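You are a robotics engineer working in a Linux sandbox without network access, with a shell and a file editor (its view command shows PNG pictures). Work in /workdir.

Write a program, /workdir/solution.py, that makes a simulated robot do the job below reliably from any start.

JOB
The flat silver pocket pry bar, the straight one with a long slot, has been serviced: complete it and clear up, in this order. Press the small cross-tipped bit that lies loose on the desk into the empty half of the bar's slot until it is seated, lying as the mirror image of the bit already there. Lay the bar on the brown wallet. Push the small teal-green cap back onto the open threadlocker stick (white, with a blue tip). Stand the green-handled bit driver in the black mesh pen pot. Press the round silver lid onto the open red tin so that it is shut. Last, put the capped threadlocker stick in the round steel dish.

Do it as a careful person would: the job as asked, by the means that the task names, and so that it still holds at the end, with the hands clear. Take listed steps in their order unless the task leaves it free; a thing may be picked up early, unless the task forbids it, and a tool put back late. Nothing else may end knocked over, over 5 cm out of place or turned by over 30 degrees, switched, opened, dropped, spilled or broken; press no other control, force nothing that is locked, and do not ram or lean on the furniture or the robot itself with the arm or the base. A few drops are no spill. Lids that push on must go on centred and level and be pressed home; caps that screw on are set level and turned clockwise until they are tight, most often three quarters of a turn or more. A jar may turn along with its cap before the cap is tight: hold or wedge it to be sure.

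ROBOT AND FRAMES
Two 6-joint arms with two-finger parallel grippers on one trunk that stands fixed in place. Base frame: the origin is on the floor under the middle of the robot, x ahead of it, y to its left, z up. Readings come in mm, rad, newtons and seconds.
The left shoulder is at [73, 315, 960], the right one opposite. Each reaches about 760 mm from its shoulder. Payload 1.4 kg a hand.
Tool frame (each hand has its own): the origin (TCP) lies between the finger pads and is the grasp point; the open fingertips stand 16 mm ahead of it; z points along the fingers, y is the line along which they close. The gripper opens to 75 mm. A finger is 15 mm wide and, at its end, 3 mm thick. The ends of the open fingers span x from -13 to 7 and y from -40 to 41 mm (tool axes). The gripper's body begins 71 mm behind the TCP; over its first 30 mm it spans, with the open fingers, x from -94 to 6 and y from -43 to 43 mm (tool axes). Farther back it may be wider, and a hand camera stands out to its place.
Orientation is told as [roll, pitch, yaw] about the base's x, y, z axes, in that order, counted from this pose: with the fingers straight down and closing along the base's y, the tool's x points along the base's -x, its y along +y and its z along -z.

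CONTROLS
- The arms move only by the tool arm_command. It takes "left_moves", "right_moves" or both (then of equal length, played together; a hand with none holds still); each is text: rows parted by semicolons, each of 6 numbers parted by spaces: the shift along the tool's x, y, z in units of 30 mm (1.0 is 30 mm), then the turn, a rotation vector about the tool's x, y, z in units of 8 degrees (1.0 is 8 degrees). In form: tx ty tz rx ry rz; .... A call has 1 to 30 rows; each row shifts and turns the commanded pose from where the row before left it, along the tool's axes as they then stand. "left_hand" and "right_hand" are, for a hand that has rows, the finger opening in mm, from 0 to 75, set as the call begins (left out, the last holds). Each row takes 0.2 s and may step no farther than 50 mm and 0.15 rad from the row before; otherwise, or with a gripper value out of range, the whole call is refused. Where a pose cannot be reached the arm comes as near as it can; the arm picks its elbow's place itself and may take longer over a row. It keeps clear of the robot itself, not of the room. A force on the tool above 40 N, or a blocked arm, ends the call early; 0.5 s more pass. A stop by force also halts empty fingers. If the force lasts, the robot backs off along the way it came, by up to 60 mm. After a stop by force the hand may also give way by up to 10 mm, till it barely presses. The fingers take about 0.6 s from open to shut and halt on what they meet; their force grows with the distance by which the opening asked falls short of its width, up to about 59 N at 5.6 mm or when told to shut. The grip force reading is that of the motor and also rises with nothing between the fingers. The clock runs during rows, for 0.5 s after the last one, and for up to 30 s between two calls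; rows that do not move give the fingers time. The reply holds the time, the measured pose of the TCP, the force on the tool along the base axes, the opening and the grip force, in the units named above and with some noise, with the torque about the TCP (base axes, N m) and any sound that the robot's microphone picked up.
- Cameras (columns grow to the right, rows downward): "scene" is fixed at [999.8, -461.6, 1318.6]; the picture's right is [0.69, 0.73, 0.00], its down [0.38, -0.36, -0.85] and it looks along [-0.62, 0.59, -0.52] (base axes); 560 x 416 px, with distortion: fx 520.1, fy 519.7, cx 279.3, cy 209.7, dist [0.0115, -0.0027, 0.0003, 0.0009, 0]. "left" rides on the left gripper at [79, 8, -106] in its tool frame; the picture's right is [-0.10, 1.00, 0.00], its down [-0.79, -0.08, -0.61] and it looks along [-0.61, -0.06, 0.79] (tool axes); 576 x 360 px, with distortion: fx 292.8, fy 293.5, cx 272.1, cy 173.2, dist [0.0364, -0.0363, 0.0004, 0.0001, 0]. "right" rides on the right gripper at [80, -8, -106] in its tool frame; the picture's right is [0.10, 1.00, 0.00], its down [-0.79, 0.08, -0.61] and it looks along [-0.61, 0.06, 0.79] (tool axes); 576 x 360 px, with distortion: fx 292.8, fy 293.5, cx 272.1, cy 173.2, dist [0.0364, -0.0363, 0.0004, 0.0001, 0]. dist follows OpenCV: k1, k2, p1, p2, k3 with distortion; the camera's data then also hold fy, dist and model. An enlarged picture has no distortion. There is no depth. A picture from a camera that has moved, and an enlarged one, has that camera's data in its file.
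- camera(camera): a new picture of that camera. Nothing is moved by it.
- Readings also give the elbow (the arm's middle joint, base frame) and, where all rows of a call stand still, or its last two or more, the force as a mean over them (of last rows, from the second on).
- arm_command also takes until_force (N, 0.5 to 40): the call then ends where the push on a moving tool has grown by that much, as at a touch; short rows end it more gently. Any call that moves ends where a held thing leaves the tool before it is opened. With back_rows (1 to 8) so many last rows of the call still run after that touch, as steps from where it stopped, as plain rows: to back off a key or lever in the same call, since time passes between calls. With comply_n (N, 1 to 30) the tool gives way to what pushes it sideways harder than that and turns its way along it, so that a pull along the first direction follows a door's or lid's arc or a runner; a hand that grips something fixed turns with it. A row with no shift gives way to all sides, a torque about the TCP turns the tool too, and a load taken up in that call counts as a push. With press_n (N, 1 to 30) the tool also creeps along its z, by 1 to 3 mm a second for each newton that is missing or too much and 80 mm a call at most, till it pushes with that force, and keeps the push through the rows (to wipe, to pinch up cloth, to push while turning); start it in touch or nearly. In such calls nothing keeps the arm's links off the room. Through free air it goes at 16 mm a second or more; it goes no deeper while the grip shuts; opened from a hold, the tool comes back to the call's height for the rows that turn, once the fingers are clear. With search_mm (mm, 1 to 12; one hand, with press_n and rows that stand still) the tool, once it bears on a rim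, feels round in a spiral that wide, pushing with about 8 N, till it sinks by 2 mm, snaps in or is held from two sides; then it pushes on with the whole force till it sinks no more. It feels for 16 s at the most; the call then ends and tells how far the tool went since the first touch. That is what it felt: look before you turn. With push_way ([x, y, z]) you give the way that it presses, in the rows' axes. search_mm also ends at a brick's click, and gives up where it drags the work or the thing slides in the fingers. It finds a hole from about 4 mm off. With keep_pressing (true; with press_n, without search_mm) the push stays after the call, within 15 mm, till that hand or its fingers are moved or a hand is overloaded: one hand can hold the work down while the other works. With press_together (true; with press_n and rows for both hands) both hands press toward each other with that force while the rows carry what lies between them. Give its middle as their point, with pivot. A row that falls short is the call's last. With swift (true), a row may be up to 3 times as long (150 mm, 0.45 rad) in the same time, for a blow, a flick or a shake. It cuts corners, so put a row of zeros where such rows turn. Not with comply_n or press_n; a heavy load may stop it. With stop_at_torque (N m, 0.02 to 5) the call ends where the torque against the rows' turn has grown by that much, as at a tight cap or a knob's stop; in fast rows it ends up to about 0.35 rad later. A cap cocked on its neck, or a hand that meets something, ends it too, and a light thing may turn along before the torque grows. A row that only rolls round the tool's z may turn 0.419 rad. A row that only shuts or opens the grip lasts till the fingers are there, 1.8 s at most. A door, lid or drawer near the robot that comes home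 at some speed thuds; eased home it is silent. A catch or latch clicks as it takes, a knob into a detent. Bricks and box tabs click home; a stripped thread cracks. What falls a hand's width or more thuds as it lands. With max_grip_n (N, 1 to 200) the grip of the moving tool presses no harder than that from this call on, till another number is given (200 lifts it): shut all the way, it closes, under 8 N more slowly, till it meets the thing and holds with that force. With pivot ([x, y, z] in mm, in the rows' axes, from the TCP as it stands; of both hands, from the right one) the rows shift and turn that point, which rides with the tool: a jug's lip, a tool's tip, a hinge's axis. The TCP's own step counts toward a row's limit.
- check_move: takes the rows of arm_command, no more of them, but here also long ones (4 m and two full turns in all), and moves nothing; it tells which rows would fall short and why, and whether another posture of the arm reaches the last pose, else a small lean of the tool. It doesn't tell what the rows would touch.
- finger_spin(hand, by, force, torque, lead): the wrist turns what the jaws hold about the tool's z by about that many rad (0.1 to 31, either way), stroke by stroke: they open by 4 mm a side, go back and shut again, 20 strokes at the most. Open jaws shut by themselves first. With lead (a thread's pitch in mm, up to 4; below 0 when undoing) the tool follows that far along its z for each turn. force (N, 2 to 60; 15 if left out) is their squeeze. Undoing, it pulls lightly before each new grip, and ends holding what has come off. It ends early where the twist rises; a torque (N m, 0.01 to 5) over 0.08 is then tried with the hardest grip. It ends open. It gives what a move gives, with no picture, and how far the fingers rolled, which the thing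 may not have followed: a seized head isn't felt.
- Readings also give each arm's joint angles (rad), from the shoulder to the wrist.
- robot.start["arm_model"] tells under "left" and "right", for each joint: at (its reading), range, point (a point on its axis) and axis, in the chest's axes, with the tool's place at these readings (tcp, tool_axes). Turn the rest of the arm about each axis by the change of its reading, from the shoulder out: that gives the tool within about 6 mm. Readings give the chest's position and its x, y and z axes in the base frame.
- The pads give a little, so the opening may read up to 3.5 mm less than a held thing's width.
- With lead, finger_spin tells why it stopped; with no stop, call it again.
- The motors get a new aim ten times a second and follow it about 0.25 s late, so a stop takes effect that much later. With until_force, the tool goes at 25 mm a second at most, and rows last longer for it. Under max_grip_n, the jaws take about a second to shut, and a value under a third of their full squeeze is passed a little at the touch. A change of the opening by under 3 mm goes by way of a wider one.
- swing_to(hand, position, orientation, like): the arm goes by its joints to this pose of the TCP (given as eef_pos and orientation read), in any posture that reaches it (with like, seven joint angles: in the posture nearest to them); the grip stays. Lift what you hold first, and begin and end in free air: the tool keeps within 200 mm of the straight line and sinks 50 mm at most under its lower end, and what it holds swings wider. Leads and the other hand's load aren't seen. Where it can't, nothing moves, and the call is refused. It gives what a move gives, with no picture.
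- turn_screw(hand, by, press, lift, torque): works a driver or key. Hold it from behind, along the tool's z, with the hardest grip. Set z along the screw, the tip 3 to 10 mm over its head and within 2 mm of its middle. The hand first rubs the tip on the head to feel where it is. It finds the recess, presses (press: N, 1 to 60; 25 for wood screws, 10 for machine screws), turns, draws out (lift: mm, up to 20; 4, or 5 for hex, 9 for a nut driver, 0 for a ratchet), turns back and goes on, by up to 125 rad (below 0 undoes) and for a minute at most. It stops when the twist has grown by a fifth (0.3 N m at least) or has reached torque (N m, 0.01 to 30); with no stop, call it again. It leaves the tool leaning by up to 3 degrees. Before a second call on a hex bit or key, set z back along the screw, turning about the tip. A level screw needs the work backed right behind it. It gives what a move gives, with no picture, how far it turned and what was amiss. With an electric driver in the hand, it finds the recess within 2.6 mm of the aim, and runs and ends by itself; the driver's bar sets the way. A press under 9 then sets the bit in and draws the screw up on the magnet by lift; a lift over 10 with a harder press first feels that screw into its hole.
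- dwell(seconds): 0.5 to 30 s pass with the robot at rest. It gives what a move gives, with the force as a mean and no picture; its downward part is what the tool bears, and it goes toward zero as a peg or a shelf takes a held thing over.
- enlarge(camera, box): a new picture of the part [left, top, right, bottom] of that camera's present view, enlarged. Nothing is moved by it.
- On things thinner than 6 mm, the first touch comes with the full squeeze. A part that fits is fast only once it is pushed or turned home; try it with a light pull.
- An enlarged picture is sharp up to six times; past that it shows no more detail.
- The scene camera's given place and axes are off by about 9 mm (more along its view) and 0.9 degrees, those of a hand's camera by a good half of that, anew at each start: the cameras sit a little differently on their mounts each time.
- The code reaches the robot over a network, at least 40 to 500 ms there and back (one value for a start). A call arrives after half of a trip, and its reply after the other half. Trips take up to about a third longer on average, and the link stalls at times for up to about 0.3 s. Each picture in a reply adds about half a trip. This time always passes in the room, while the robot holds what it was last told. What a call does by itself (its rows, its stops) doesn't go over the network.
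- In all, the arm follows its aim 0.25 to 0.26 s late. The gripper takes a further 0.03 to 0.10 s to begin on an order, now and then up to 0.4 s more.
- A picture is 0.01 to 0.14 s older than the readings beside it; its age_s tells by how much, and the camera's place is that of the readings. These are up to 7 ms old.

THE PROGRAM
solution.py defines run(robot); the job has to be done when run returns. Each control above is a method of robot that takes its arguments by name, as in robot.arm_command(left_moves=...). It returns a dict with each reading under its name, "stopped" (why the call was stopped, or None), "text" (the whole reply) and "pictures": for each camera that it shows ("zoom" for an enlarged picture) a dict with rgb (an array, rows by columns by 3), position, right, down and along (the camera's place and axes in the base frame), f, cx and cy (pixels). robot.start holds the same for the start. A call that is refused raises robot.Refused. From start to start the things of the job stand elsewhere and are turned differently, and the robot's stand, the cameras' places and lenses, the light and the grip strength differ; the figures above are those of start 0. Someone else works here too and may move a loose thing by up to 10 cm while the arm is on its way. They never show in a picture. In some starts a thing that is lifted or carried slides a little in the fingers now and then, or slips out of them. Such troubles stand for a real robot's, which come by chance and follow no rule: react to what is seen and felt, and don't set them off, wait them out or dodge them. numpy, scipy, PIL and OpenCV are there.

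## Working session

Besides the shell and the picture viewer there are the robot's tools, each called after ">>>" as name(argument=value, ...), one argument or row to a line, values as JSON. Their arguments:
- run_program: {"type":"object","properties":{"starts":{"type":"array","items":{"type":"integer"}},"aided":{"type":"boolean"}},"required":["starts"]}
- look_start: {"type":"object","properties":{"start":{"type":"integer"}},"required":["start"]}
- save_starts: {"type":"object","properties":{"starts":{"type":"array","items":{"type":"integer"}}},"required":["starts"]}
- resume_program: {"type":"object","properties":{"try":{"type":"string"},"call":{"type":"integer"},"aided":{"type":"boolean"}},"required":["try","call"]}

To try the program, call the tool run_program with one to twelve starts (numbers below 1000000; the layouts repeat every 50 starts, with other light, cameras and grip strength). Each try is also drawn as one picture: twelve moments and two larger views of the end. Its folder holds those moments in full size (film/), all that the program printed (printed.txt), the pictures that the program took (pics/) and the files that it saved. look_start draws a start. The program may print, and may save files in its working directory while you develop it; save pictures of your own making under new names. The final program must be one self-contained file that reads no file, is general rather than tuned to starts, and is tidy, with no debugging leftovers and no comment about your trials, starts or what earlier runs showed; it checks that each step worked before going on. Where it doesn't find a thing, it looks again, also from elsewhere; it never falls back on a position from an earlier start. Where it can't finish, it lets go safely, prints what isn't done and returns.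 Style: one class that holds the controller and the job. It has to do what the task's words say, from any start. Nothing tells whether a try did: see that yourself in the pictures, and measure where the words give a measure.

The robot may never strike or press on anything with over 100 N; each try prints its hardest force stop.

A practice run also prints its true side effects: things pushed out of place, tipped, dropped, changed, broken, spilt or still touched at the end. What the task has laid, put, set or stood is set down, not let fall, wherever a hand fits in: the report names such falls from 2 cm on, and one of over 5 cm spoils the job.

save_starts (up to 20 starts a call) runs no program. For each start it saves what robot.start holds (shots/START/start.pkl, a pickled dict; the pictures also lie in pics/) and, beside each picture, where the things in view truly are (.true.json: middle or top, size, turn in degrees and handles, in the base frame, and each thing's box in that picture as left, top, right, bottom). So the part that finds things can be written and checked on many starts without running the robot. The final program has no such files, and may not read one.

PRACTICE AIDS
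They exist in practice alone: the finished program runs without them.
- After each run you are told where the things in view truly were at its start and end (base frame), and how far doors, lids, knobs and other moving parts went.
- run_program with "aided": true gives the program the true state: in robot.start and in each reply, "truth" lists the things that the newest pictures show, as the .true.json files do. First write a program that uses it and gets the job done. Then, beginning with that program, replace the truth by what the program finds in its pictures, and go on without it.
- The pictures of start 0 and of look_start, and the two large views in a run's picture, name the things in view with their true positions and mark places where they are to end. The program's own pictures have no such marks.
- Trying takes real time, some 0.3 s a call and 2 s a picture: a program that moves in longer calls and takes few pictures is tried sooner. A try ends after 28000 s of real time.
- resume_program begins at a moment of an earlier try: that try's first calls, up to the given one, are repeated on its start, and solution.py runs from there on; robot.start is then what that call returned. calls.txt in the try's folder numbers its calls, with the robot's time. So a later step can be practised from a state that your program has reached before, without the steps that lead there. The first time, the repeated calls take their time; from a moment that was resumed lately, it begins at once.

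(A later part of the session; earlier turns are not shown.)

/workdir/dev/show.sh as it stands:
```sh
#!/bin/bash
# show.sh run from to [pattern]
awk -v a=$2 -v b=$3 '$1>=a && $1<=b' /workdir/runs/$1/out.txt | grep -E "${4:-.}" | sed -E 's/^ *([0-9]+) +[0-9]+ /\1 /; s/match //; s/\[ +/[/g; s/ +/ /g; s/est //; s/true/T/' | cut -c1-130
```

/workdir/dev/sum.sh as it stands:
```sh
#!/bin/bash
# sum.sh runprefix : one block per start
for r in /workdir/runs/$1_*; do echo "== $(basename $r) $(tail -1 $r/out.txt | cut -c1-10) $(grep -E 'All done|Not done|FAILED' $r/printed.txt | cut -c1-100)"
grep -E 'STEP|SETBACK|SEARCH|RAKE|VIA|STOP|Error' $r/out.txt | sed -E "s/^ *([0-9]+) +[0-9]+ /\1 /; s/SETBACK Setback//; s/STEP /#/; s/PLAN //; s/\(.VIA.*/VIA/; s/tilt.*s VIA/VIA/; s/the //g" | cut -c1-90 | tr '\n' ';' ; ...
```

>>> run_program(
  starts=[1,2,4,6,7,9,10,11,13,16,17,34],
  aided=true,
)

```text
start 1: the program ran to its end; ended at 405 s after 267 calls; force stops 0; side effects: none; picture: runs/029_start1/film.png
truly, at the start (base frame, mm): pocket pry bar middle [475.0, 263.0, 764.0], turned -47.0 degrees; wallet middle [540.0, 106.0, 769.0], turned -45.0 degrees; threadlocker stick middle [498.0, -127.0, 794.0], turned -94.0 degrees; magnetic bit handle middle [530.0, -249.0, 771.0], turned 123.0 degrees; pen pot middle [764.0, -274.0, 809.0], turned -175.0 degrees; lever-lid tin middle [437.0, 3.0, 789.0], turned -152.0 degrees; steel parts dish middle [761.0, -1.0, 781.0], turned 156.0 degrees; socket-end screw middle [434.0, 308.0, 767.0], turned -47.0 degrees; notch screw middle [451.0, 290.0, 767.0], turned -47.0 degrees; pry bar cover plate middle [467.0, 272.0, 768.0], turned -47.0 degrees; flat bit middle [468.0, 271.0, 766.0], turned -47.0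 degrees; cross bit middle [404.0, 136.0, 763.0], turned -45.0 degrees; tin lid middle [346.0, 106.0, 764.0], turned -45.0 degrees; threadlocker cap middle [567.0, -140.0, 772.0], turned -45.0 degrees; bunch of keys middle [700.0, 544.0, 763.0], turned -15.0 degrees; vernier calliper middle [70.0, 497.0, 763.0], turned -45.0 degrees
truly, at the end (base frame, mm): pocket pry bar middle [544.0, 106.0, 782.0], turned -45.0 degrees; wallet middle [540.0, 106.0, 769.0], turned -45.0 degrees; threadlocker stick middle [722.0, -1.0, 808.0], turned -81.0 degrees; magnetic bit handle middle [776.0, -274.0, 823.0], turned 179.0 degrees; pen pot middle [765.0, -274.0, 809.0], turned -175.0 degrees; lever-lid tin middle [437.0, 3.0, 789.0], turned -152.0 degrees; steel parts dish middle [761.0, -1.0, 781.0], turned 156.0 degrees; vernier calliper middle [70.0, 497.0, 763.0], turned -45.0 degrees; polishing cloth middle [424.0, 821.0, 761.0]; bunch of keys middle [700.0, 544.0, 763.0], turned -15.0 degrees; kitchen scale middle [54.0, 769.0, 769.0], turned -43.0 degrees
All done.

start 2: the program ran to its end; ended at 579 s after 386 calls; force stops 0; side effects: none; picture: runs/029_start2/film.png
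truly, at the start (base frame, mm): pocket pry bar middle [618.0, 250.0, 764.0], turned -92.0 degrees; wallet middle [487.0, 106.0, 769.0], turned -87.0 degrees; threadlocker stick middle [393.0, 24.0, 794.0], turned -92.0 degrees; magnetic bit handle middle [232.0, 65.0, 771.0], turned -80.0 degrees; pen pot middle [339.0, -214.0, 809.0], turned -104.0 degrees; lever-lid tin middle [352.0, 125.0, 789.0], turned 130.0 degrees; steel parts dish middle [609.0, -93.0, 781.0], turned 95.0 degrees; tin lid middle [320.0, 230.0, 764.0], turned -90.0 degrees; left cross screw middle [526.0, -314.0, 777.0], turned -84.0 degrees; right cross screw middle [529.0, -338.0, 777.0], turned -84.0 degrees; cross bit middle [477.0, 210.0, 763.0], turned -90.0 degrees; screw test block middle [530.0, -350.0, 770.0], turned -84.0 degrees; threadlocker cap middle [397.0, -100.0, 772.0], turned -90.0 degrees; pry bar cover plate middle [618.0, 262.0, 768.0], turned -92.0 degrees; flat bit middle [618.0, 261.0, 766.0], turned -92.0 degrees; marker pen middle [590.0, -450.0, 769.0], turned 2.0 degrees
truly, at the end (base frame, mm): pocket pry bar middle [578.0, 65.0, 782.0], turned 149.0 degrees; wallet middle [576.0, 66.0, 769.0], turned -91.0 degrees; threadlocker stick middle [610.0, -92.0, 808.0], turned -122.0 degrees; magnetic bit handle middle [339.0, -211.0, 825.0], turned 96.0 degrees; pen pot middle [339.0, -214.0, 809.0], turned -104.0 degrees; lever-lid tin middle [353.0, 125.0, 789.0], turned 130.0 degrees; steel parts dish middle [609.0, -93.0, 781.0], turned 95.0 degrees; right slotted screw middle [534.0, -386.0, 777.0], turned -84.0 degrees; left slotted screw middle [531.0, -362.0, 777.0], turned -84.0 degrees; pencil middle [580.0, -485.0, 764.0], turned -4.0 degrees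; screw test block middle [530.0, -350.0, 770.0], turned -84.0 degrees; right cross screw middle [529.0, -338.0, 777.0], turned -84.0 degrees; left cross screw middle [526.0, -314.0, 777.0], turned -84.0 degrees; marker pen middle [590.0, -450.0, 769.0], turned 2.0 degrees; vernier calliper middle [495.0, 702.0, 763.0], turned -90.0 degrees; calliper slide middle [507.0, 749.0, 764.0], slid to -0.0 (shut 0.0, open 100.0)
truly, parts that move: calliper slide slides from 0 (shut) to 100 (open) mm: -0 at the start, -0 to -0 on the way, -0 at the end
the wallet is not where it was
the bar cannot be taken to the wallet as it is held
All done.

start 4: the program ran to its end; ended at 519 s after 359 calls; force stops 0; side effects: none; picture: runs/029_start4/film.png
truly, at the start (base frame, mm): pocket pry bar middle [541.0, 400.0, 764.0], turned -47.0 degrees; wallet middle [564.0, 233.0, 769.0], turned 58.0 degrees; threadlocker stick middle [571.0, 12.0, 794.0], turned -28.0 degrees; magnetic bit handle middle [423.0, -30.0, 771.0], turned -159.0 degrees; pen pot middle [751.0, -151.0, 809.0], turned -26.0 degrees; lever-lid tin middle [468.0, 83.0, 789.0], turned 130.0 degrees; steel parts dish middle [705.0, 110.0, 781.0], turned -125.0 degrees; vernier calliper middle [135.0, 632.0, 763.0], turned -45.0 degrees; calliper slide middle [110.0, 674.0, 764.0], slid to -0.0 (shut 0.0, open 100.0); pry bar cover plate middle [533.0, 408.0, 768.0], turned -47.0 degrees; flat bit middle [533.0, 408.0, 766.0], turned -47.0 degrees; polishing cloth middle [388.0, 857.0, 761.0]; cross bit middle [470.0, 272.0, 763.0], turned -45.0 degrees; kitchen scale middle [120.0, 904.0, 769.0], turned -43.0 degrees; threadlocker cap middle [632.0, -4.0, 772.0], turned -45.0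 degrees; bunch of keys middle [665.0, 580.0, 763.0], turned -15.0 degrees
truly, at the end (base frame, mm): pocket pry bar middle [559.0, 232.0, 782.0], turned 27.0 degrees; wallet middle [564.0, 233.0, 769.0], turned 58.0 degrees; threadlocker stick middle [687.0, 109.0, 808.0], turned -46.0 degrees; magnetic bit handle middle [751.0, -149.0, 825.0], turned 178.0 degrees; pen pot middle [751.0, -151.0, 809.0], turned -26.0 degrees; lever-lid tin middle [469.0, 83.0, 789.0], turned 130.0 degrees; steel parts dish middle [705.0, 110.0, 781.0], turned -125.0 degrees; vernier calliper middle [135.0, 632.0, 763.0], turned -45.0 degrees; calliper slide middle [110.0, 674.0, 764.0], slid to -0.0 (shut 0.0, open 100.0); pry bar cover plate middle [549.0, 227.0, 786.0], turned 27.0 degrees; flat bit middle [550.0, 227.0, 784.0], turned 27.0 degrees; cross bit middle [580.0, 243.0, 783.0], turned 27.0 degrees; polishing cloth middle [388.0, 857.0, 761.0]
truly, parts that move: calliper slide slides from 0 (shut) to 100 (open) mm: -0 at the start, -0 to -0 on the way, -0 at the end
All done.

start 6: the program ran to its end; ended at 530 s after 307 calls; force stops 0; side effects: none; picture: runs/029_start6/film.png
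truly, at the start (base frame, mm): pocket pry bar middle [601.0, 300.0, 764.0], turned -92.0 degrees; wallet middle [524.0, 115.0, 769.0], turned -126.0 degrees; threadlocker stick middle [402.0, -15.0, 794.0], turned -95.0 degrees; magnetic bit handle middle [258.0, 53.0, 771.0], turned -68.0 degrees; pen pot middle [441.0, -260.0, 809.0], turned 34.0 degrees; lever-lid tin middle [378.0, 83.0, 789.0], turned 71.0 degrees; steel parts dish middle [543.0, -81.0, 781.0], turned -15.0 degrees; tin lid middle [370.0, 280.0, 764.0], turned -90.0 degrees; cross bit middle [461.0, 260.0, 763.0], turned -90.0 degrees; right cross screw middle [579.0, -288.0, 777.0], turned -84.0 degrees; left cross screw middle [576.0, -264.0, 777.0], turned -84.0 degrees; left slotted screw middle [581.0, -312.0, 777.0], turned -84.0 degrees; screw test block middle [580.0, -300.0, 770.0], turned -84.0 degrees; right slotted screw middle [584.0, -336.0, 777.0], turned -84.0 degrees; pry bar cover plate middle [601.0, 312.0, 768.0], turned -92.0 degrees; flat bit middle [601.0, 311.0, 766.0], turned -92.0 degrees
truly, at the end (base frame, mm): pocket pry bar middle [520.0, 113.0, 782.0], turned 54.0 degrees; wallet middle [524.0, 115.0, 769.0], turned -126.0 degrees; threadlocker stick middle [541.0, -82.0, 808.0], turned -111.0 degrees; magnetic bit handle middle [437.0, -254.0, 825.0], turned -95.0 degrees; pen pot middle [441.0, -260.0, 809.0], turned 34.0 degrees; lever-lid tin middle [377.0, 84.0, 789.0], turned 71.0 degrees; steel parts dish middle [543.0, -81.0, 781.0], turned -15.0 degrees; right slotted screw middle [584.0, -336.0, 777.0], turned -84.0 degrees; left slotted screw middle [581.0, -312.0, 777.0], turned -84.0 degrees; pencil middle [630.0, -435.0, 764.0], turned -4.0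 degrees; screw test block middle [580.0, -300.0, 770.0], turned -84.0 degrees; right cross screw middle [579.0, -288.0, 777.0], turned -84.0 degrees; marker pen middle [640.0, -400.0, 769.0], turned 2.0 degrees; left cross screw middle [576.0, -264.0, 777.0], turned -84.0 degrees; tin lid middle [377.0, 84.0, 817.0], turned -44.0 degrees; cross bit middle [533.0, 131.0, 784.0], turned 54.0 degrees
All done.

start 7: the program ran to its end; ended at 937 s after 503 calls; force stops 0; side effects: none; picture: runs/029_start7/film.png
truly, at the start (base frame, mm): pocket pry bar middle [616.0, 200.0, 764.0], turned -92.0 degrees; wallet middle [531.0, 51.0, 769.0], turned -176.0 degrees; threadlocker stick middle [410.0, -95.0, 794.0], turned -37.0 degrees; magnetic bit handle middle [291.0, -55.0, 771.0], turned -21.0 degrees; pen pot middle [457.0, -246.0, 809.0], turned -43.0 degrees; lever-lid tin middle [304.0, 75.0, 789.0], turned -21.0 degrees; steel parts dish middle [632.0, -136.0, 781.0], turned 123.0 degrees; tin lid middle [370.0, 180.0, 764.0], turned -90.0 degrees; threadlocker cap middle [396.0, -150.0, 772.0], turned -90.0 degrees; cross bit middle [476.0, 160.0, 763.0], turned -90.0 degrees; left cross screw middle [576.0, -364.0, 777.0], turned -84.0 degrees; right cross screw middle [579.0, -388.0, 777.0], turned -84.0 degrees; screw test block middle [580.0, -400.0, 770.0], turned -84.0 degrees; left slotted screw middle [581.0, -412.0, 777.0], turned -84.0 degrees; pry bar cover plate middle [616.0, 212.0, 768.0], turned -92.0 degrees; flat bit middle [616.0, 211.0, 766.0], turned -92.0 degrees
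truly, at the end (base frame, mm): pocket pry bar middle [531.0, 51.0, 782.0], turned 19.0 degrees; wallet middle [531.0, 51.0, 769.0], turned -176.0 degrees; threadlocker stick middle [635.0, -135.0, 808.0], turned -54.0 degrees; magnetic bit handle middle [408.0, -328.0, 825.0], turned 158.0 degrees; pen pot middle [405.0, -327.0, 809.0], turned -44.0 degrees; lever-lid tin middle [303.0, 73.0, 789.0], turned -21.0 degrees; steel parts dish middle [632.0, -136.0, 781.0], turned 123.0 degrees; right slotted screw middle [584.0, -436.0, 777.0], turned -84.0 degrees; left slotted screw middle [581.0, -412.0, 777.0], turned -84.0 degrees; vernier calliper middle [494.0, 652.0, 763.0], turned -90.0 degrees; right cross screw middle [579.0, -388.0, 777.0], turned -84.0 degrees; screw test block middle [580.0, -400.0, 770.0], turned -84.0 degrees; left cross screw middle [576.0, -364.0, 777.0], turned -84.0 degrees; calliper slide middle [506.0, 699.0, 764.0], slid to -0.0 (shut 0.0, open 100.0); pencil middle [630.0, -535.0, 764.0], turned -4.0 degrees; marker pen middle [640.0, -500.0, 769.0], turned 2.0 degrees
truly, parts that move: calliper slide slides from 0 (shut) to 100 (open) mm: -0 at the start, -0 to -0 on the way, -0 at the end; kitchen scale tare button slides from 0 (shut) to 2 (open) mm: -0 at the start, -0 to -0 on the way, -0 at the end
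the left arm was stopped: stopped in row 8 (left hand): the held thing left the tool; the commanded pose is now the measured one
the driver is not where it was
the driver is not where it was
the driver is not where it was
the driver is not where it was
the driver has slipped out
the right arm was stopped: stopped in row 8 (right hand): the held thing left the tool; the commanded pose is now the measured one
the pot is not where it was
All done.

start 9: the program ran to its end; ended at 435 s after 280 calls; force stops 0; side effects: none; picture: runs/029_start9/film.png
truly, at the start (base frame, mm): pocket pry bar middle [460.0, 248.0, 764.0], turned -47.0 degrees; wallet middle [610.0, 153.0, 769.0], turned 25.0 degrees; threadlocker stick middle [470.0, -36.0, 794.0], turned -49.0 degrees; magnetic bit handle middle [434.0, -178.0, 771.0], turned 160.0 degrees; pen pot middle [602.0, -230.0, 809.0], turned 65.0 degrees; lever-lid tin middle [380.0, -25.0, 789.0], turned 68.0 degrees; steel parts dish middle [711.0, -25.0, 781.0], turned -148.0 degrees; socket-end screw middle [419.0, 293.0, 767.0], turned -47.0 degrees; notch screw middle [436.0, 275.0, 767.0], turned -47.0 degrees; pry bar cover plate middle [452.0, 257.0, 768.0], turned -47.0 degrees; flat bit middle [453.0, 256.0, 766.0], turned -47.0 degrees; cross bit middle [390.0, 121.0, 763.0], turned -45.0 degrees; threadlocker cap middle [552.0, -155.0, 772.0], turned -45.0 degrees; tin lid middle [311.0, 71.0, 764.0], turned -45.0 degrees; bunch of keys middle [665.0, 509.0, 763.0], turned -15.0 degrees; wristwatch middle [778.0, 368.0, 765.0], turned -48.0 degrees
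truly, at the end (base frame, mm): pocket pry bar middle [608.0, 153.0, 782.0], turned 9.0 degrees; wallet middle [610.0, 153.0, 769.0], turned 26.0 degrees; threadlocker stick middle [702.0, -37.0, 808.0], turned -60.0 degrees; magnetic bit handle middle [604.0, -231.0, 820.0], turned -127.0 degrees; pen pot middle [602.0, -229.0, 809.0], turned 65.0 degrees; lever-lid tin middle [381.0, -26.0, 789.0], turned 68.0 degrees; steel parts dish middle [711.0, -25.0, 781.0], turned -148.0 degrees; polishing cloth middle [388.0, 786.0, 761.0]; bunch of keys middle [665.0, 509.0, 763.0], turned -15.0 degrees; coin middle [721.0, 587.0, 761.0], turned -45.0 degrees; kitchen scale middle [40.0, 754.0, 769.0], turned -43.0 degrees; coin middle [742.0, 552.0, 761.0], turned -45.0 degrees
All done.

start 10: the program ran to its end; ended at 361 s after 267 calls; force stops 0; side effects: none; picture: runs/029_start10/film.png
truly, at the start (base frame, mm): pocket pry bar middle [424.0, 353.0, 764.0], turned -47.0 degrees; wallet middle [451.0, 185.0, 769.0], turned 55.0 degrees; threadlocker stick middle [479.0, 18.0, 794.0], turned 13.0 degrees; magnetic bit handle middle [366.0, -61.0, 771.0], turned 110.0 degrees; pen pot middle [698.0, -117.0, 809.0], turned -22.0 degrees; lever-lid tin middle [392.0, 61.0, 789.0], turned 7.0 degrees; steel parts dish middle [633.0, 69.0, 781.0], turned 120.0 degrees; tip-end screw middle [457.0, 317.0, 767.0], turned -47.0 degrees; pry bar cover plate middle [415.0, 362.0, 768.0], turned -47.0 degrees; flat bit middle [416.0, 361.0, 766.0], turned -47.0 degrees; notch screw middle [399.0, 380.0, 767.0], turned -47.0 degrees; cross bit middle [352.0, 225.0, 763.0], turned -45.0 degrees; socket-end screw middle [382.0, 398.0, 767.0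], turned -47.0 degrees; tin lid middle [276.0, 177.0, 764.0], turned -45.0 degrees; threadlocker cap middle [515.0, -51.0, 772.0], turned -45.0 degrees; wristwatch middle [743.0, 474.0, 765.0], turned -48.0 degrees
truly, at the end (base frame, mm): pocket pry bar middle [449.0, 186.0, 782.0], turned 25.0 degrees; wallet middle [451.0, 186.0, 769.0], turned 55.0 degrees; threadlocker stick middle [635.0, 66.0, 808.0], turned 46.0 degrees; magnetic bit handle middle [690.0, -118.0, 825.0], turned 160.0 degrees; pen pot middle [698.0, -117.0, 809.0], turned -22.0 degrees; lever-lid tin middle [393.0, 60.0, 789.0], turned 7.0 degrees; steel parts dish middle [633.0, 69.0, 781.0], turned 120.0 degrees; bunch of keys middle [629.0, 615.0, 763.0], turned -15.0 degrees; cross bit middle [470.0, 196.0, 785.0], turned 25.0 degrees; pry bar cover plate middle [438.0, 181.0, 786.0], turned 25.0 degrees; flat bit middle [439.0, 181.0, 784.0], turned 25.0 degrees; vernier calliper middle [17.0, 586.0, 763.0], turned -45.0 degrees; calliper slide middle [-8.0, 628.0, 764.0], slid to -0.0 (shut 0.0, open 100.0); coin middle [686.0, 693.0, 761.0], turned -45.0 degrees; wristwatch middle [743.0, 474.0, 765.0], turned -48.0 degrees; coin middle [707.0, 658.0, 761.0], turned -45.0 degrees
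truly, parts that move: calliper slide slides from 0 (shut) to 100 (open) mm: -0 at the start, -0 to -0 on the way, -0 at the end
All done.

start 11: the program ran to its end; ended at 1220 s after 717 calls; force stops 0; side effects: none; picture: runs/029_start11/film.png
truly, at the start (base frame, mm): pocket pry bar middle [453.0, 383.0, 764.0], turned -47.0 degrees; wallet middle [618.0, 293.0, 769.0], turned 18.0 degrees; threadlocker stick middle [540.0, -114.0, 794.0], turned -152.0 degrees; magnetic bit handle middle [338.0, -49.0, 771.0], turned 136.0 degrees; pen pot middle [578.0, -220.0, 809.0], turned 80.0 degrees; lever-lid tin middle [401.0, 28.0, 789.0], turned 57.0 degrees; steel parts dish middle [670.0, 42.0, 781.0], turned 145.0 degrees; cross bit middle [383.0, 255.0, 763.0], turned -45.0 degrees; tip-end screw middle [486.0, 347.0, 767.0], turned -47.0 degrees; pry bar cover plate middle [445.0, 391.0, 768.0], turned -47.0 degrees; flat bit middle [446.0, 391.0, 766.0], turned -47.0 degrees; notch screw middle [429.0, 410.0, 767.0], turned -47.0 degrees; socket-end screw middle [412.0, 427.0, 767.0], turned -47.0 degrees; tin lid middle [240.0, 141.0, 764.0], turned -45.0 degrees; threadlocker cap middle [545.0, -21.0, 772.0], turned -45.0 degrees; bunch of keys middle [594.0, 580.0, 763.0], turned -15.0 degrees
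truly, at the end (base frame, mm): pocket pry bar middle [615.0, 292.0, 782.0], turned 2.0 degrees; wallet middle [618.0, 293.0, 769.0], turned 18.0 degrees; threadlocker stick middle [538.0, -115.0, 794.0], turned -151.0 degrees; magnetic bit handle middle [579.0, -224.0, 825.0], turned 178.0 degrees; pen pot middle [578.0, -220.0, 809.0], turned 80.0 degrees; lever-lid tin middle [386.0, 93.0, 793.0], turned 56.0 degrees; steel parts dish middle [670.0, 42.0, 781.0], turned 145.0 degrees; bunch of keys middle [594.0, 580.0, 763.0], turned -15.0 degrees; pry bar cover plate middle [603.0, 292.0, 786.0], turned 2.0 degrees; flat bit middle [604.0, 292.0, 784.0], turned 2.0 degrees; vernier calliper middle [48.0, 616.0, 763.0], turned -45.0 degrees; coin middle [651.0, 658.0, 761.0], turned -45.0 degrees; cross bit middle [637.0, 293.0, 784.0], turned 2.0 degrees; coin middle [672.0, 622.0, 761.0], turned -45.0 degrees; calliper slide middle [23.0, 658.0, 764.0], slid to -0.0 (shut 0.0, open 100.0); polishing cloth middle [318.0, 857.0, 761.0]
truly, parts that move: calliper slide slides from 0 (shut) to 100 (open) mm: -0 at the start, -0 to -0 on the way, -0 at the end
the lid did not snap home
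the lid was not caught
the lid was not caught
the lid is not where it was
the lid is nowhere to be seen
the lid is nowhere to be seen
the lid is nowhere to be seen
the lid is nowhere to be seen
Not done: shut the tin; put the stick in the dish

start 13: the program ran to its end; ended at 719 s after 461 calls; force stops 0; side effects: none; picture: runs/029_start13/film.png
truly, at the start (base frame, mm): pocket pry bar middle [557.0, 416.0, 764.0], turned -47.0 degrees; wallet middle [579.0, 231.0, 769.0], turned -45.0 degrees; threadlocker stick middle [612.0, -27.0, 794.0], turned -51.0 degrees; magnetic bit handle middle [501.0, 7.0, 771.0], turned 59.0 degrees; pen pot middle [673.0, -215.0, 809.0], turned -169.0 degrees; lever-lid tin middle [435.0, 107.0, 789.0], turned 97.0 degrees; steel parts dish middle [760.0, 100.0, 781.0], turned -137.0 degrees; vernier calliper middle [152.0, 649.0, 763.0], turned -45.0 degrees; calliper slide middle [127.0, 691.0, 764.0], slid to -0.0 (shut 0.0, open 100.0); pry bar cover plate middle [549.0, 425.0, 768.0], turned -47.0 degrees; polishing cloth middle [388.0, 857.0, 761.0]; cross bit middle [486.0, 289.0, 763.0], turned -45.0 degrees; bunch of keys middle [665.0, 580.0, 763.0], turned -15.0 degrees; kitchen scale middle [136.0, 921.0, 769.0], turned -43.0 degrees; threadlocker cap middle [649.0, 13.0, 772.0], turned -45.0 degrees; tin lid middle [311.0, 141.0, 764.0], turned -45.0 degrees
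truly, at the end (base frame, mm): pocket pry bar middle [578.0, 232.0, 782.0], turned -31.0 degrees; wallet middle [579.0, 231.0, 769.0], turned -45.0 degrees; threadlocker stick middle [726.0, 99.0, 808.0], turned -32.0 degrees; magnetic bit handle middle [671.0, -212.0, 825.0], turned 59.0 degrees; pen pot middle [673.0, -215.0, 809.0], turned -169.0 degrees; lever-lid tin middle [436.0, 107.0, 789.0], turned 97.0 degrees; steel parts dish middle [760.0, 100.0, 781.0], turned -137.0 degrees; vernier calliper middle [152.0, 649.0, 763.0], turned -45.0 degrees; calliper slide middle [127.0, 691.0, 764.0], slid to -0.0 (shut 0.0, open 100.0); bunch of keys middle [665.0, 580.0, 763.0], turned -15.0 degrees; pry bar cover plate middle [568.0, 238.0, 786.0], turned -31.0 degrees; flat bit middle [569.0, 238.0, 784.0], turned -31.0 degrees; polishing cloth middle [388.0, 857.0, 761.0]; cross bit middle [598.0, 220.0, 785.0], turned -31.0 degrees; tin lid middle [436.0, 107.0, 817.0], turned -59.0 degrees; coin middle [721.0, 658.0, 761.0], turned -45.0 degrees
truly, parts that move: calliper slide slides from 0 (shut) to 100 (open) mm: -0 at the start, -0 to -0 on the way, -0 at the end
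the lid did not snap home
All done.

start 16: the program ran to its end; ended at 1142 s after 626 calls; force stops 0; side effects: lever tin was pushed out of place; picture: runs/029_start16/film.png
truly, at the start (base frame, mm): pocket pry bar middle [502.0, 361.0, 764.0], turned -47.0 degrees; wallet middle [671.0, 302.0, 769.0], turned 16.0 degrees; threadlocker stick middle [452.0, -39.0, 794.0], turned -162.0 degrees; magnetic bit handle middle [495.0, -137.0, 771.0], turned -116.0 degrees; pen pot middle [585.0, -197.0, 809.0], turned 81.0 degrees; lever-lid tin middle [480.0, 49.0, 789.0], turned -172.0 degrees; steel parts dish middle [699.0, 59.0, 781.0], turned -130.0 degrees; vernier calliper middle [97.0, 594.0, 763.0], turned -45.0 degrees; calliper slide middle [72.0, 636.0, 764.0], slid to -0.0 (shut 0.0, open 100.0); polishing cloth middle [353.0, 821.0, 761.0]; pry bar cover plate middle [494.0, 369.0, 768.0], turned -47.0 degrees; flat bit middle [495.0, 369.0, 766.0], turned -47.0 degrees; threadlocker cap middle [594.0, -42.0, 772.0], turned -45.0 degrees; bunch of keys middle [629.0, 544.0, 763.0], turned -15.0 degrees; kitchen scale middle [81.0, 866.0, 769.0], turned -43.0 degrees; cross bit middle [431.0, 233.0, 763.0], turned -45.0 degrees
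truly, at the end (base frame, mm): pocket pry bar middle [670.0, 301.0, 782.0], turned 1.0 degrees; wallet middle [671.0, 302.0, 769.0], turned 16.0 degrees; threadlocker stick middle [450.0, -40.0, 794.0], turned -163.0 degrees; magnetic bit handle middle [595.0, -198.0, 823.0], turned 170.0 degrees; pen pot middle [586.0, -197.0, 809.0], turned 81.0 degrees; lever-lid tin middle [469.0, 74.0, 789.0], turned -131.0 degrees; steel parts dish middle [699.0, 59.0, 781.0], turned -130.0 degrees; bunch of keys middle [629.0, 544.0, 763.0], turned -15.0 degrees; vernier calliper middle [97.0, 594.0, 763.0], turned -45.0 degrees; calliper slide middle [72.0, 636.0, 764.0], slid to -0.0 (shut 0.0, open 100.0); polishing cloth middle [353.0, 821.0, 761.0]; coin middle [686.0, 622.0, 761.0], turned -45.0 degrees; pry bar cover plate middle [658.0, 301.0, 786.0], turned 1.0 degrees; flat bit middle [659.0, 301.0, 784.0], turned 1.0 degrees; coin middle [707.0, 587.0, 761.0], turned -45.0 degrees; cross bit middle [694.0, 302.0, 784.0], turned 1.0 degrees
truly, parts that move: calliper slide slides from 0 (shut) to 100 (open) mm: -0 at the start, -0 to -0 on the way, -0 at the end
the left arm was stopped: stopped in row 5 (left hand): the arm was blocked (hand on something outside); the commanded pose is now the measured one
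the lid was not caught
the lid was not caught
the lid is not where it was
the lid is nowhere to be seen
the lid is nowhere to be seen
the lid is nowhere to be seen
the lid is nowhere to be seen
Not done: shut the tin; put the stick in the dish

start 17: the program ran to its end; ended at 402 s after 289 calls; force stops 0; side effects: none; picture: runs/029_start17/film.png
truly, at the start (base frame, mm): pocket pry bar middle [484.0, 342.0, 764.0], turned -47.0 degrees; wallet middle [642.0, 274.0, 769.0], turned -30.0 degrees; threadlocker stick middle [501.0, 6.0, 794.0], turned -21.0 degrees; magnetic bit handle middle [531.0, -148.0, 771.0], turned -17.0 degrees; pen pot middle [699.0, -177.0, 809.0], turned 109.0 degrees; lever-lid tin middle [373.0, 1.0, 789.0], turned -90.0 degrees; steel parts dish middle [676.0, 55.0, 781.0], turned -139.0 degrees; notch screw middle [460.0, 370.0, 767.0], turned -47.0 degrees; pry bar cover plate middle [475.0, 351.0, 768.0], turned -47.0 degrees; socket-end screw middle [442.0, 387.0, 767.0], turned -47.0 degrees; flat bit middle [476.0, 350.0, 766.0], turned -47.0 degrees; cross bit middle [413.0, 215.0, 763.0], turned -45.0 degrees; tip-end screw middle [517.0, 306.0, 767.0], turned -47.0 degrees; tin lid middle [276.0, 106.0, 764.0], turned -45.0 degrees; threadlocker cap middle [576.0, -61.0, 772.0], turned -45.0 degrees; bunch of keys middle [629.0, 544.0, 763.0], turned -15.0 degrees
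truly, at the end (base frame, mm): pocket pry bar middle [643.0, 274.0, 782.0], turned -14.0 degrees; wallet middle [642.0, 274.0, 769.0], turned -30.0 degrees; threadlocker stick middle [677.0, 54.0, 808.0], turned -6.0 degrees; magnetic bit handle middle [698.0, -175.0, 825.0], turned -63.0 degrees; pen pot middle [699.0, -177.0, 809.0], turned 109.0 degrees; lever-lid tin middle [373.0, 3.0, 789.0], turned -90.0 degrees; steel parts dish middle [676.0, 55.0, 781.0], turned -139.0 degrees; vernier calliper middle [78.0, 576.0, 763.0], turned -45.0 degrees; bunch of keys middle [629.0, 544.0, 763.0], turned -15.0 degrees; calliper slide middle [53.0, 618.0, 764.0], slid to -0.0 (shut 0.0, open 100.0); polishing cloth middle [353.0, 821.0, 761.0]; pry bar cover plate middle [632.0, 277.0, 786.0], turned -14.0 degrees; flat bit middle [633.0, 277.0, 784.0], turned -14.0 degrees; coin middle [686.0, 622.0, 761.0], turned -45.0 degrees; coin middle [707.0, 587.0, 761.0], turned -45.0 degrees; cross bit middle [665.0, 269.0, 784.0], turned -14.0 degrees
truly, parts that move: calliper slide slides from 0 (shut) to 100 (open) mm: -0 at the start, -0 to -0 on the way, -0 at the end
All done.

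start 34: the program ran to its end; ended at 453 s after 211 calls; force stops 0; side effects: none; picture: runs/029_start34/film.png
truly, at the start (base frame, mm): pocket pry bar middle [595.0, 383.0, 764.0], turned -47.0 degrees; wallet middle [612.0, 218.0, 769.0], turned -38.0 degrees; threadlocker stick middle [598.0, -70.0, 794.0], turned -11.0 degrees; magnetic bit handle middle [525.0, -71.0, 771.0], turned -38.0 degrees; pen pot middle [715.0, -173.0, 809.0], turned 69.0 degrees; lever-lid tin middle [508.0, 78.0, 789.0], turned -29.0 degrees; steel parts dish middle [742.0, 120.0, 781.0], turned -45.0 degrees; vernier calliper middle [189.0, 615.0, 763.0], turned -45.0 degrees; calliper slide middle [164.0, 657.0, 764.0], slid to -0.0 (shut 0.0, open 100.0); polishing cloth middle [424.0, 821.0, 761.0]; pry bar cover plate middle [587.0, 391.0, 768.0], turned -47.0 degrees; kitchen scale middle [173.0, 887.0, 769.0], turned -43.0 degrees; cross bit middle [523.0, 255.0, 763.0], turned -45.0 degrees; bunch of keys middle [700.0, 544.0, 763.0], turned -15.0 degrees; threadlocker cap middle [686.0, -21.0, 772.0], turned -45.0 degrees; tin lid middle [346.0, 106.0, 764.0], turned -45.0 degrees
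truly, at the end (base frame, mm): pocket pry bar middle [610.0, 217.0, 782.0], turned 7.0 degrees; wallet middle [612.0, 218.0, 769.0], turned -38.0 degrees; threadlocker stick middle [598.0, -70.0, 794.0], turned -11.0 degrees; magnetic bit handle middle [525.0, -71.0, 771.0], turned -38.0 degrees; pen pot middle [715.0, -173.0, 809.0], turned 69.0 degrees; lever-lid tin middle [508.0, 78.0, 789.0], turned -29.0 degrees; steel parts dish middle [742.0, 120.0, 781.0], turned -45.0 degrees; vernier calliper middle [189.0, 615.0, 763.0], turned -45.0 degrees; calliper slide middle [164.0, 657.0, 764.0], slid to -0.0 (shut 0.0, open 100.0); polishing cloth middle [424.0, 821.0, 761.0]; bunch of keys middle [700.0, 544.0, 763.0], turned -15.0 degrees; pry bar cover plate middle [598.0, 216.0, 786.0], turned 7.0 degrees; cross bit middle [632.0, 220.0, 783.0], turned 7.0 degrees; tin lid middle [346.0, 106.0, 764.0], turned -45.0 degrees; tip-end screw middle [658.0, 223.0, 785.0], turned 7.0 degrees
truly, parts that move: calliper slide slides from 0 (shut) to 100 (open) mm: -0 at the start, -0 to -0 on the way, -0 at the end
no hand can take the cap to the stick
no hand can take the cap to the stick
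no hand can take the cap to the stick
no hand can take the cap to the stick
no hand can take the cap to the stick
no hand can take the cap to the stick
no hand can take the cap to the stick
no hand can take the cap to the stick
Not done: cap the stick; stand the driver in the pot; shut the tin; put the stick in the dish
```

```bash
cd /workdir; pkill top; grep -E '^%Cpu' /tmp/top.log | awk '{print $2}' | tr '\n' ' '; echo; grep -A9 '^%Cpu' /tmp/top.log | sed -n 60,70p | cut -c1-110; dev/sum.sh 029
```

```text
2.3 1.3 3.4 18.3 30.4 40.4 56.2 32.9 15.9 12.9 15.1 10.4 16.5 23.0 38.8 24.1 16.6 20.9 14.7 44.3 29.9 20.6 24.0 15.6 17.5 15.5 14.8 6.6 8.8 11.4 8.4 6.6 6.4 4.1 3.6 3.9 2.4 4.1 3.4 2.3 2.0 2.8 1.3 3.9 2.0 2.3 2.5 0.9 1.1 
  PID USER      PR  NI    VIRT    RES    SHR S  %CPU  %MEM     TIME+ COMMAND
 8685 agent     20   0  620188 243932  55872 S  21.9   6.0   0:14.56 python3.13
 8697 agent     20   0  616216 239980  55784 S  18.3   5.9   0:12.79 python3.13
 8673 agent     20   0  612924 236816  55916 S  16.8   5.8   0:13.26 python3.13
 8689 agent     20   0  631520 255156  55812 S   9.2   6.2   0:12.16 python3.13
 8636 agent     20   0  572428 196428  55796 S   4.0   4.8   0:14.50 python3.13
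--
%Cpu(s): 56.2 us,  2.7 sy,  0.0 ni, 41.0 id,  0.0 wa,  0.0 hi,  0.0 si,  0.1 st 
MiB Mem :   3987.2 total,   1320.3 free,   2521.3 used,    375.0 buff/cache     
MiB Swap:      0.0 total,      0.0 free,      0.0 used.   1465.9 avail Mem 

== 029_start1 266   404  All done.
33 #seat_bit;85 #lay_bar;109 #cap_stick;153 #stand_driver;192 #shut_tin;239 #put_stick;
== 029_start10 266   360  All done.
33 #seat_bit;73 #lay_bar;98 #cap_stick;143 #stand_driver;180 #shut_tin;237 #put_stick;
== 029_start11 715  1214  Not done: shut the tin; put the stick in the dish
33 #seat_bit;68 #lay_bar;94 #cap_stick;141 #stand_driver;171 #shut_tin;302 ('lid did not snap home');339 ('lid was not caught');357 ('lid was not caught');362 ('lid is not where it was');363 SEARCH lid ;455 ('lid is nowhere to be seen');456 SEARCH lid ;544 ('lid is nowhere to be seen');544 SEARCH lid ;631 ('lid is nowhere to be seen');631 SEARCH lid ;715 ('lid is nowhere to be seen');
== 029_start13 460   718  All done.
33 #seat_bit;73 #lay_bar;97 #cap_stick;149 #stand_driver;149 driver right VIA;217 SEARCH driver 0;257 #shut_tin;367 ('lid did not snap home');425 #put_stick;
== 029_start16 626  1142  Not done: shut the tin; put the stick in the dish
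35 #seat_bit;84 #lay_bar;106 #cap_stick;158 #stand_driver;188 #shut_tin;235 STOP clock: 359.6;236 ('left arm was stopped: stopped in row 5 (left hand): arm was blocked (hand on somethi;250 ('lid was not caught');266 ('lid was not caught');272 ('lid is not where it was');273 SEARCH lid ;362 ('lid is nowhere to be seen');362 SEARCH lid ;450 ('lid is nowhere to be seen');450 SEARCH lid ;539 ('lid is nowhere to be seen');539 SEARCH lid ;625 ('lid is nowhere to be seen');
== 029_start17 288   402  All done.
36 #seat_bit;80 #lay_bar;103 #cap_stick;153 #stand_driver;153 driver right VIA;206 #shut_tin;259 #put_stick;
== 029_start2 385   578  All done.
33 #seat_bit;33 RAKE bar [618 250 764] -92 0;44 bar left VIA;110 #lay_bar;123 ('wallet is not where it was');124 SEARCH wallet ;147 ('bar cannot be taken to wallet as it is held');148 bar left VIA;192 #cap_stick;243 #stand_driver;243 driver left VIA;299 #shut_tin;358 #put_stick;
== 029_start34 210   439  Not done: cap the stick; stand the driver in the pot; shut the tin; put the stick in the dish
33 #seat_bit;84 #lay_bar;109 #cap_stick;109 ('no hand can take cap to stick');110 SEARCH cap ;117 SEARCH stick ;123 ('no hand can take cap to stick');123 SEARCH cap ;130 SEARCH stick ;138 ('no hand can take cap to stick');138 SEARCH cap ;145 SEARCH stick ;152 ('no hand can take cap to stick');153 SEARCH cap ;160 SEARCH stick ;169 ('no hand can take cap to stick');169 SEARCH cap ;176 SEARCH stick ;182 ('no hand can take cap to stick');182 SEARCH cap ;188 SEARCH stick ;196 ('no hand can take cap to stick');196 SEARCH cap ;204 SEARCH stick ;210 ('no hand can take cap to stick');
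== 029_start4 358   518  All done.
33 #seat_bit;114 #lay_bar;140 #cap_stick;211 #stand_driver;211 driver right VIA;268 #shut_tin;321 #put_stick;
== 029_start6 306   529  All done.
33 #seat_bit;33 bar left VIA;97 #lay_bar;120 #cap_stick;164 #stand_driver;164 driver left VIA;220 #shut_tin;279 #put_stick;
== 029_start7 502   937  All done.
33 #seat_bit;33 bar left VIA;113 #lay_bar;127 STOP clock: 211.8;128 ('left arm was stopped: stopped in row 8 (left hand): held thing left tool; commanded ;129 SEARCH bar ;163 #cap_stick;212 #stand_driver;212 driver right VIA;219 ('driver is not where it was');220 SEARCH driver ;229 driver left VIA;240 ('driver is not where it was');241 SEARCH driver ;248 driver right VIA;255 ('driver is not where it was');256 SEARCH driver ;264 driver right VIA;271 ('driver is not where it was');272 SEARCH driver ;281 driver left VIA;322 ('driver has slipped out');323 STOP clock: 609.4;324 SEARCH driver ;343 STOP clock: 653.9;344 ('right arm was stopped: stopped in row 8 (right hand): held thing left tool; commande;344 SEARCH driver ;352 driver left VIA;394 ('pot is not where it was');394 SEARCH pot ;423 #shut_tin;477 #put_stick;
== 029_start9 279   434  All done.
33 #seat_bit;78 #lay_bar;103 #cap_stick;145 #stand_driver;145 driver right VIA;199 #shut_tin;248 #put_stick;
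```

```bash
cd /workdir; dev/show.sh 029_start11 171 302 | grep -v '^[0-9]* \[' | cut -c1-105 | head -50; dev/show.sh 029_start11 205 235 | grep '^[0-9]* \['
```

```text
171 STEP shut_tin
171 PLAN lid right tilt 30 [5. -1. 19.] 0.3s 
175 r f835 lid sc0.97 q0.99 sh1.00 su3 [239.7 141.3 763.5] -0 0 T [240 141 764] -45 0
176 settle 1 from [-1.1 -1.8 -37.1] to [0.9 0.4 0.7] b [0.1 -0.6 -0.2]
177 r f1037 lid sc0.95 q0.95 sh1.00 su0 [239.9 141.1 763.5] -0 0 T [240 141 764] -45 0
180 settle 3 from [1.2 0.2 1. ] to [0. 0.1 -0.5] b [0.2 -0.1 -0.3]
181 r f1057 lid sc0.95 q0.97 sh1.00 su1 [240. 141.1 763.5] 0 0 T [240 141 764] -45 0
184 settle 3 from [0.1 0. -10.4] to [-1.2 -1.5 -0.3] b [0.3 -0.2 -0.1]
185 r f1034 lid sc0.94 q0.97 sh1.00 su1 [240. 141.2 763.5] 0 0 T [240 141 764] -45 0
189 settle 4 from [-1.1 -1.4 -0.7] to [-0.1 0. 1.3] b [0.2 -0.2 -0.1]
190 r f1031 lid sc0.94 q0.97 sh1.00 su2 [240.1 141.2 763.5] 0 0 T [240 141 764] -45 0
195 settle 5 from [-0. 0.1 1.6] to [0.3 0.8 0.5] b [0.3 -0.6 0.5]
196 r f1024 lid sc0.93 q0.90 sh1.00 su1 [240.1 141.3 763.5] 0 0 T [241 142 764] -45 0
197 TAKE lid width 67.5 [5.3 -1. 19. ]
199 r f950 lid sc0.91 q0.96 sh0.96 su1 [237.7 140.5 777. ] -0 1 T [238 142 777] -40 1
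201 r f986 lid sc0.87 q0.92 sh0.95 su0 [400.9 24.7 846.3] -118 1 T [404 25 846] -158 1
202 r f712 tin sc0.81 q0.87 sh0.64 su6 [400.4 27.7 788.5] 3 0 T [401 28 789] 57 0
204 settle 2 from [-1.7 3.3 -15.2] to [0.6 0.1 -0.6] b [0.3 -0.6 0.2]
205 r f1013 lid sc0.86 q0.93 sh0.96 su0 [399.6 28.3 831.8] -117 1 T [401 28 831] -157 1
206 r f650 tin sc0.76 q0.81 sh0.60 su3 [400.3 27.9 788.5] 3 0 T [401 28 789] 57 0
207 settle 1 from [0.7 0.7 -7.6] to [0.1 0.4 0.7] b [0.3 -0.4 -0.2]
208 r f1013 lid sc0.86 q0.93 sh0.96 su0 [400.5 27.9 823.3] -117 0 T [402 29 823] -157 1
209 r f604 tin sc0.75 q0.87 sh0.64 su1 [400.4 27.9 788.5] 3 0 T [401 28 789] 57 0
211 settle 2 from [0.4 0.2 0.8] to [0. 0.1 0.8] b [0.3 -0.4 -0.2]
212 r f1013 lid sc0.85 q0.93 sh0.96 su0 [400.6 27.8 823. ] -117 0 T [402 29 822] -157 1
213 r f606 tin sc0.72 q0.88 sh0.64 su1 [400.4 27.9 788.5] 3 0 T [401 28 789] 57 0
216 descend True
216 RELEASE lid [2.7 3.2 55.7]
221 r f747 tin sc0.93 q0.96 sh0.47 su0 [400.4 27.9 788.5] 3 0 T [401 28 789] 58 0
222 r f821 lid sc0.81 q0.65 sh1.00 su6 [400.7 28.2 819.6] -117 9 T [404 33 818] -157 7
230 settle 6 from [-0.6 0.6 -4.5] to [-1.1 -1. 0.5] b [0.1 -0.4 0.3]
233 descend True
243 press None
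246 r f678 tin sc0.91 q0.95 sh0.55 su1 [400.3 27.7 788.5] 3 0 T [401 29 789] 58 0
247 r f801 lid sc0.82 q0.72 sh0.87 su2 [402.2 28.1 820. ] -117 12 T [406 33 818] -158 11
254 settle 5 from [2.6 2.3 -6.8] to [-0.3 -0.3 -0.3] b [0.1 -0.3 0.1]
257 descend True
263 settle 6 from [-2.6 -1.3 -1. ] to [-0.6 -0.7 -1.4] b [0.2 -0.1 0.7]
273 press None
276 r f646 tin sc0.89 q0.93 sh0.65 su5 [400.2 27.8 788.5] 3 0 T [402 29 789] 57 0
277 r f812 lid sc0.81 q0.69 sh0.81 su1 [402.4 29.3 819.4] -118 13 T [406 33 818] -159 12
286 settle 7 from [1.6 0. -6.6] to [0.8 0.7 0.2] b [0.1 -0.3 -0.1]
289 descend True
291 settle 2 from [-5.6 -4.3 -1. ] to [-0.4 -0.3 -0.9] b [0.1 -0.2 0.1]
301 press None
302 SETBACK Setback('the lid did not snap home')
214 [1.7 1.8 2.1] F [1.6, 1.3, 1.1]
215 [2.6 2.7 1.3] F [1.9, 1.5, 2.2]
216 [2.5 3.3 1.2] F [1.4, -0.1, 2.2]
231 [-0.9 -0.9 -1.1] F [1.1, 2.0, 0.5]
232 [1. 1.2 -2. ] F [1.4, 1.3, 3.0]
233 [1.9 2.1 -1.9] F [2.0, 2.1, 3.1]
234 [-2.2 -1.9 -1. ] F [-1.2, -1.2, 3.1]
235 [-2.7 -2.5 -2.7] F [-2.0, -1.9, 7.7]
```

```bash
cd /workdir; dev/show.sh 029_start16 200 275 | cut -c1-115 
```

```text
200 l f565 lid sc0.76 q0.79 sh0.95 su1 [274.7 102.3 779.9] -0 1 T [278 103 780] -45 1
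202 l f587 lid sc0.65 q0.85 sh0.95 su0 [478.6 49.4 854.3] 136 1 T [479 51 853] 91 0
203 l f637 tin sc0.75 q0.70 sh0.47 su5 [478.4 48.5 788.5] 1 0 T [480 49 789] -172 0
204 settle 1 from [1.5 -1.1 -23.3] to [0.8 -0.6 -0.4] b [-0.2 -0.3 -0.1]
205 l f596 lid sc0.63 q0.81 sh0.95 su0 [478.3 49.9 831.2] 136 0 T [480 51 830] 91 0
206 l f591 tin sc0.82 q0.81 sh0.47 su1 [478.5 48.6 788.5] 0 0 T [480 49 789] -172 0
208 settle 2 from [1. -0.4 -7.7] to [-0.2 0.2 0.2] b [-0.1 -0.3 -0.1]
209 l f600 lid sc0.60 q0.81 sh0.95 su0 [479.4 49.2 823.2] 135 1 T [481 50 823] 91 0
210 l f568 tin sc0.82 q0.82 sh0.48 su1 [478.5 48.5 788.5] 0 0 T [480 49 789] -172 0
211 [1.5 -0.4 4.1] F [1.2, -0.5, 1.0]
212 [1.6 -0.4 2.7] F [1.2, -1.0, 0.3]
213 [1.5 -0.4 1.8] F [1.1, -0.1, 2.0]
214 [2.4 -0.8 1.9] F [0.9, -0.9, 1.0]
214 descend True
214 RELEASE lid [2.4 -0.9 56.4]
219 l f649 tin sc0.74 q0.71 sh0.56 su1 [478.4 48.4 788.5] 0 0 T [480 49 789] -172 0
220 l f622 lid sc0.63 q0.81 sh1.00 su5 [481.2 47.8 818.3] 135 5 T [484 48 818] 90 6
223 settle 1 from [-1.7 1.4 -12.7] to [0.4 0.5 0.1] b [-0.1 -0.2 -0.2]
224 [3.9 0.2 3.9] F [-3.3, 2.2, 0.1]
224 descend True
226 settle 2 from [-7.4 1.2 -1. ] to [-0.2 0.1 1.5] b [0.1 -0.7 0.3]
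227 [0.4 1.1 -2.6] F [-1.8, 0.9, 2.4]
228 [0.6 1.9 -3.8] F [-4.1, 0.8, 6.5]
229 [-0.3 2.5 -5.2] F [4.0, -1.3, 12.4]
230 [-0.1 2.9 -5.5] F [3.0, -1.2, 16.7]
231 [-0.1 3. -6.1] F [-2.2, 0.0, 18.6]
232 [0.5 2.8 -5.5] F [-5.5, 1.1, 18.3]
233 [1.4 3. -5.8] F [-3.9, 1.3, 19.8]
234 [1.7 3. -5.6] F [-1.5, 0.2, 18.3]
235 STOP clock: 359.6
236 SETBACK Setback('the left arm was stopped: stopped in row 5 (left hand): the arm was blocked (hand on something
237 [17.1 -13.5 85.3] F [1.9, -0.8, -1.3]
237 PLAN lid left tilt 25 [4. 1. 19.] 0.3s 
238 [17. -13.7 88.3] F [-0.3, 0.5, -2.1]
239 [4.8 -1.8 41.9] F [3.9, -1.3, 0.4]
240 l f815 lid sc0.77 q0.48 sh1.00 su19 [480.7 46.3 820.4] 135 7 T [485 43 818] 88 11
240 l f815 lid sc0.76 q0.58 sh1.00 su13 [480. 43.6 819.3] 133 7 T [485 43 818] 88 11
241 [6.5 -2.5 14.7] F [0.9, -0.3, 2.2]
242 [3.7 -2.9 13.6] F [-2.2, 1.4, -0.4]
242 settle 2 from [-2.7 -1.8 -29.2] to [0.4 -0.1 -0.9] b [-0. 0.1 -0.2]
243 l f833 lid sc0.68 q0.53 sh1.00 su2 [480.6 46.3 820.7] 135 7 T [485 43 818] 88 11
243 l f833 lid sc0.70 q0.58 sh1.00 su3 [481.1 45.7 820.4] 134 7 T [485 43 818] 88 11
244 [4.9 -3.9 13.7] F [1.7, -1.2, -0.1]
245 [4.5 -2.9 13.8] F [-1.6, 1.3, 0.4]
245 settle 2 from [0.5 0.3 -0.6] to [-0.5 -0. -0.9] b [-0. 0.1 -0.1]
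246 l f838 lid sc0.68 q0.62 sh1.00 su3 [480.6 46.3 820.6] 135 7 T [485 43 818] 88 11
246 l f838 lid sc0.67 q0.55 sh1.00 su1 [479.8 46.3 820.6] 134 7 T [485 43 818] 88 11
247 [3.2 -2.2 2. ] F [-0.9, 0.4, 0.9]
247 settle 1 from [-0.7 0. -11.8] to [1. -0.8 0.3] b [-0. 0.1 -0.1]
248 l f902 lid sc0.67 q0.52 sh1.00 su11 [480.5 46.3 820.3] 135 7 T [485 43 818] 88 11
248 l f902 lid sc0.68 q0.49 sh1.00 su2 [477.2 46.1 820.5] 135 7 T [485 43 818] 88 11
249 [4.2 -3.8 2.1] F [1.0, -0.2, 0.9]
250 [4.2 -3.8 2.1] F [0.4, -0.3, 1.1]
250 SETBACK Setback('the lid was not caught')
251 [16.2 -12.5 80.1] F [1.6, -1.5, -1.0]
251 PLAN lid right tilt 30 [0. 5. 19.] 0.2s 
252 [-123.7 464.8 121.1] F [0.3, 0.4, -1.3]
253 [-133.6 -554. 120.8] F [0.0, 0.5, 0.6]
254 [9.9 0.3 51.4] F [1.2, -0.2, 0.2]
255 r f863 lid sc0.72 q0.64 sh1.00 su14 [489.8 51.2 820.8] 133 8 T [498 54 818] 91 11
256 [14.8 3.9 18.8] F [-3.2, -4.5, -0.2]
257 [13.9 4.6 16.2] F [1.0, 1.4, 0.0]
258 [14. 4.2 14.5] F [-1.5, -0.3, 0.0]
258 settle 3 from [4.2 4.3 -37.6] to [-0.5 -0.2 -1.5] b [0. -0. -0.1]
259 r f1036 lid sc0.76 q0.51 sh1.00 su4 [490.5 51.4 820.5] 133 8 T [498 54 818] 91 11
259 r f1036 lid sc0.76 q0.45 sh1.00 su2 [490.7 49.6 820.6] 133 8 T [498 54 818] 91 11
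260 [13.8 4.3 5.1] F [0.0, 0.8, 2.3]
261 [14.1 4.5 4. ] F [0.3, 0.1, 0.0]
261 settle 2 from [0.2 -0.2 -12.7] to [0.1 -0.3 -1.5] b [0.2 0. -0.1]
262 r f1034 lid sc0.73 q0.44 sh1.00 su14 [490.9 51.6 820. ] 133 8 T [498 54 818] 91 11
262 r f1034 lid sc0.73 q0.48 sh1.00 su4 [489.6 48.5 820.2] 132 8 T [498 54 818] 91 11
263 [14.7 4.9 3.1] F [-0.7, -1.0, -0.6]
263 settle 1 from [0.5 -0.5 -3. ] to [0. -0.5 -0.9] b [0.5 -0.1 0. ]
264 r f1032 lid sc0.76 q0.50 sh1.00 su6 [490.8 51.9 820. ] 133 8 T [497 55 818] 91 10
264 r f1032 lid sc0.77 q0.58 sh1.00 su5 [490.6 51.9 819.9] 132 8 T [497 55 818] 91 10
265 [15. 4.3 3.2] F [-1.3, -0.9, 0.6]
266 [15.1 4.4 3.3] F [-1.2, -1.0, 0.1]
266 SETBACK Setback('the lid was not caught')
267 [25.6 14. 84.9] F [2.2, 0.5, -1.1]
267 PLAN lid left tilt 30 [5. 1. 19.] 0.4s 
268 [25.6 14. 91.1] F [3.7, 3.6, 0.0]
269 [-137.3 -549.5 114.6] F [4.1, -0.5, -0.5]
270 [-123.6 466.1 122.9] F [1.2, 0.1, -0.6]
271 [14.8 2.9 46.3] F [-4.2, 2.9, 0.8]
272 l f822 lid sc0.11 q0.23 sh0.60 su52 [477.4 73.8 819.6] 134 8 T [473 77 818] 122 6
272 l f822 lid sc0.39 q0.29 sh0.48 su42 [468.4 80.7 819.9] 136 8 T [473 77 818] 122 6
272 SETBACK Setback('the lid is not where it was')
273 [21.5 -1.7 87.6] F [2.6, -1.3, -0.8]
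273 SEARCH lid 
274 [-22.2 102.7 100.2] F [-5.1, 0.7, -0.3]
```

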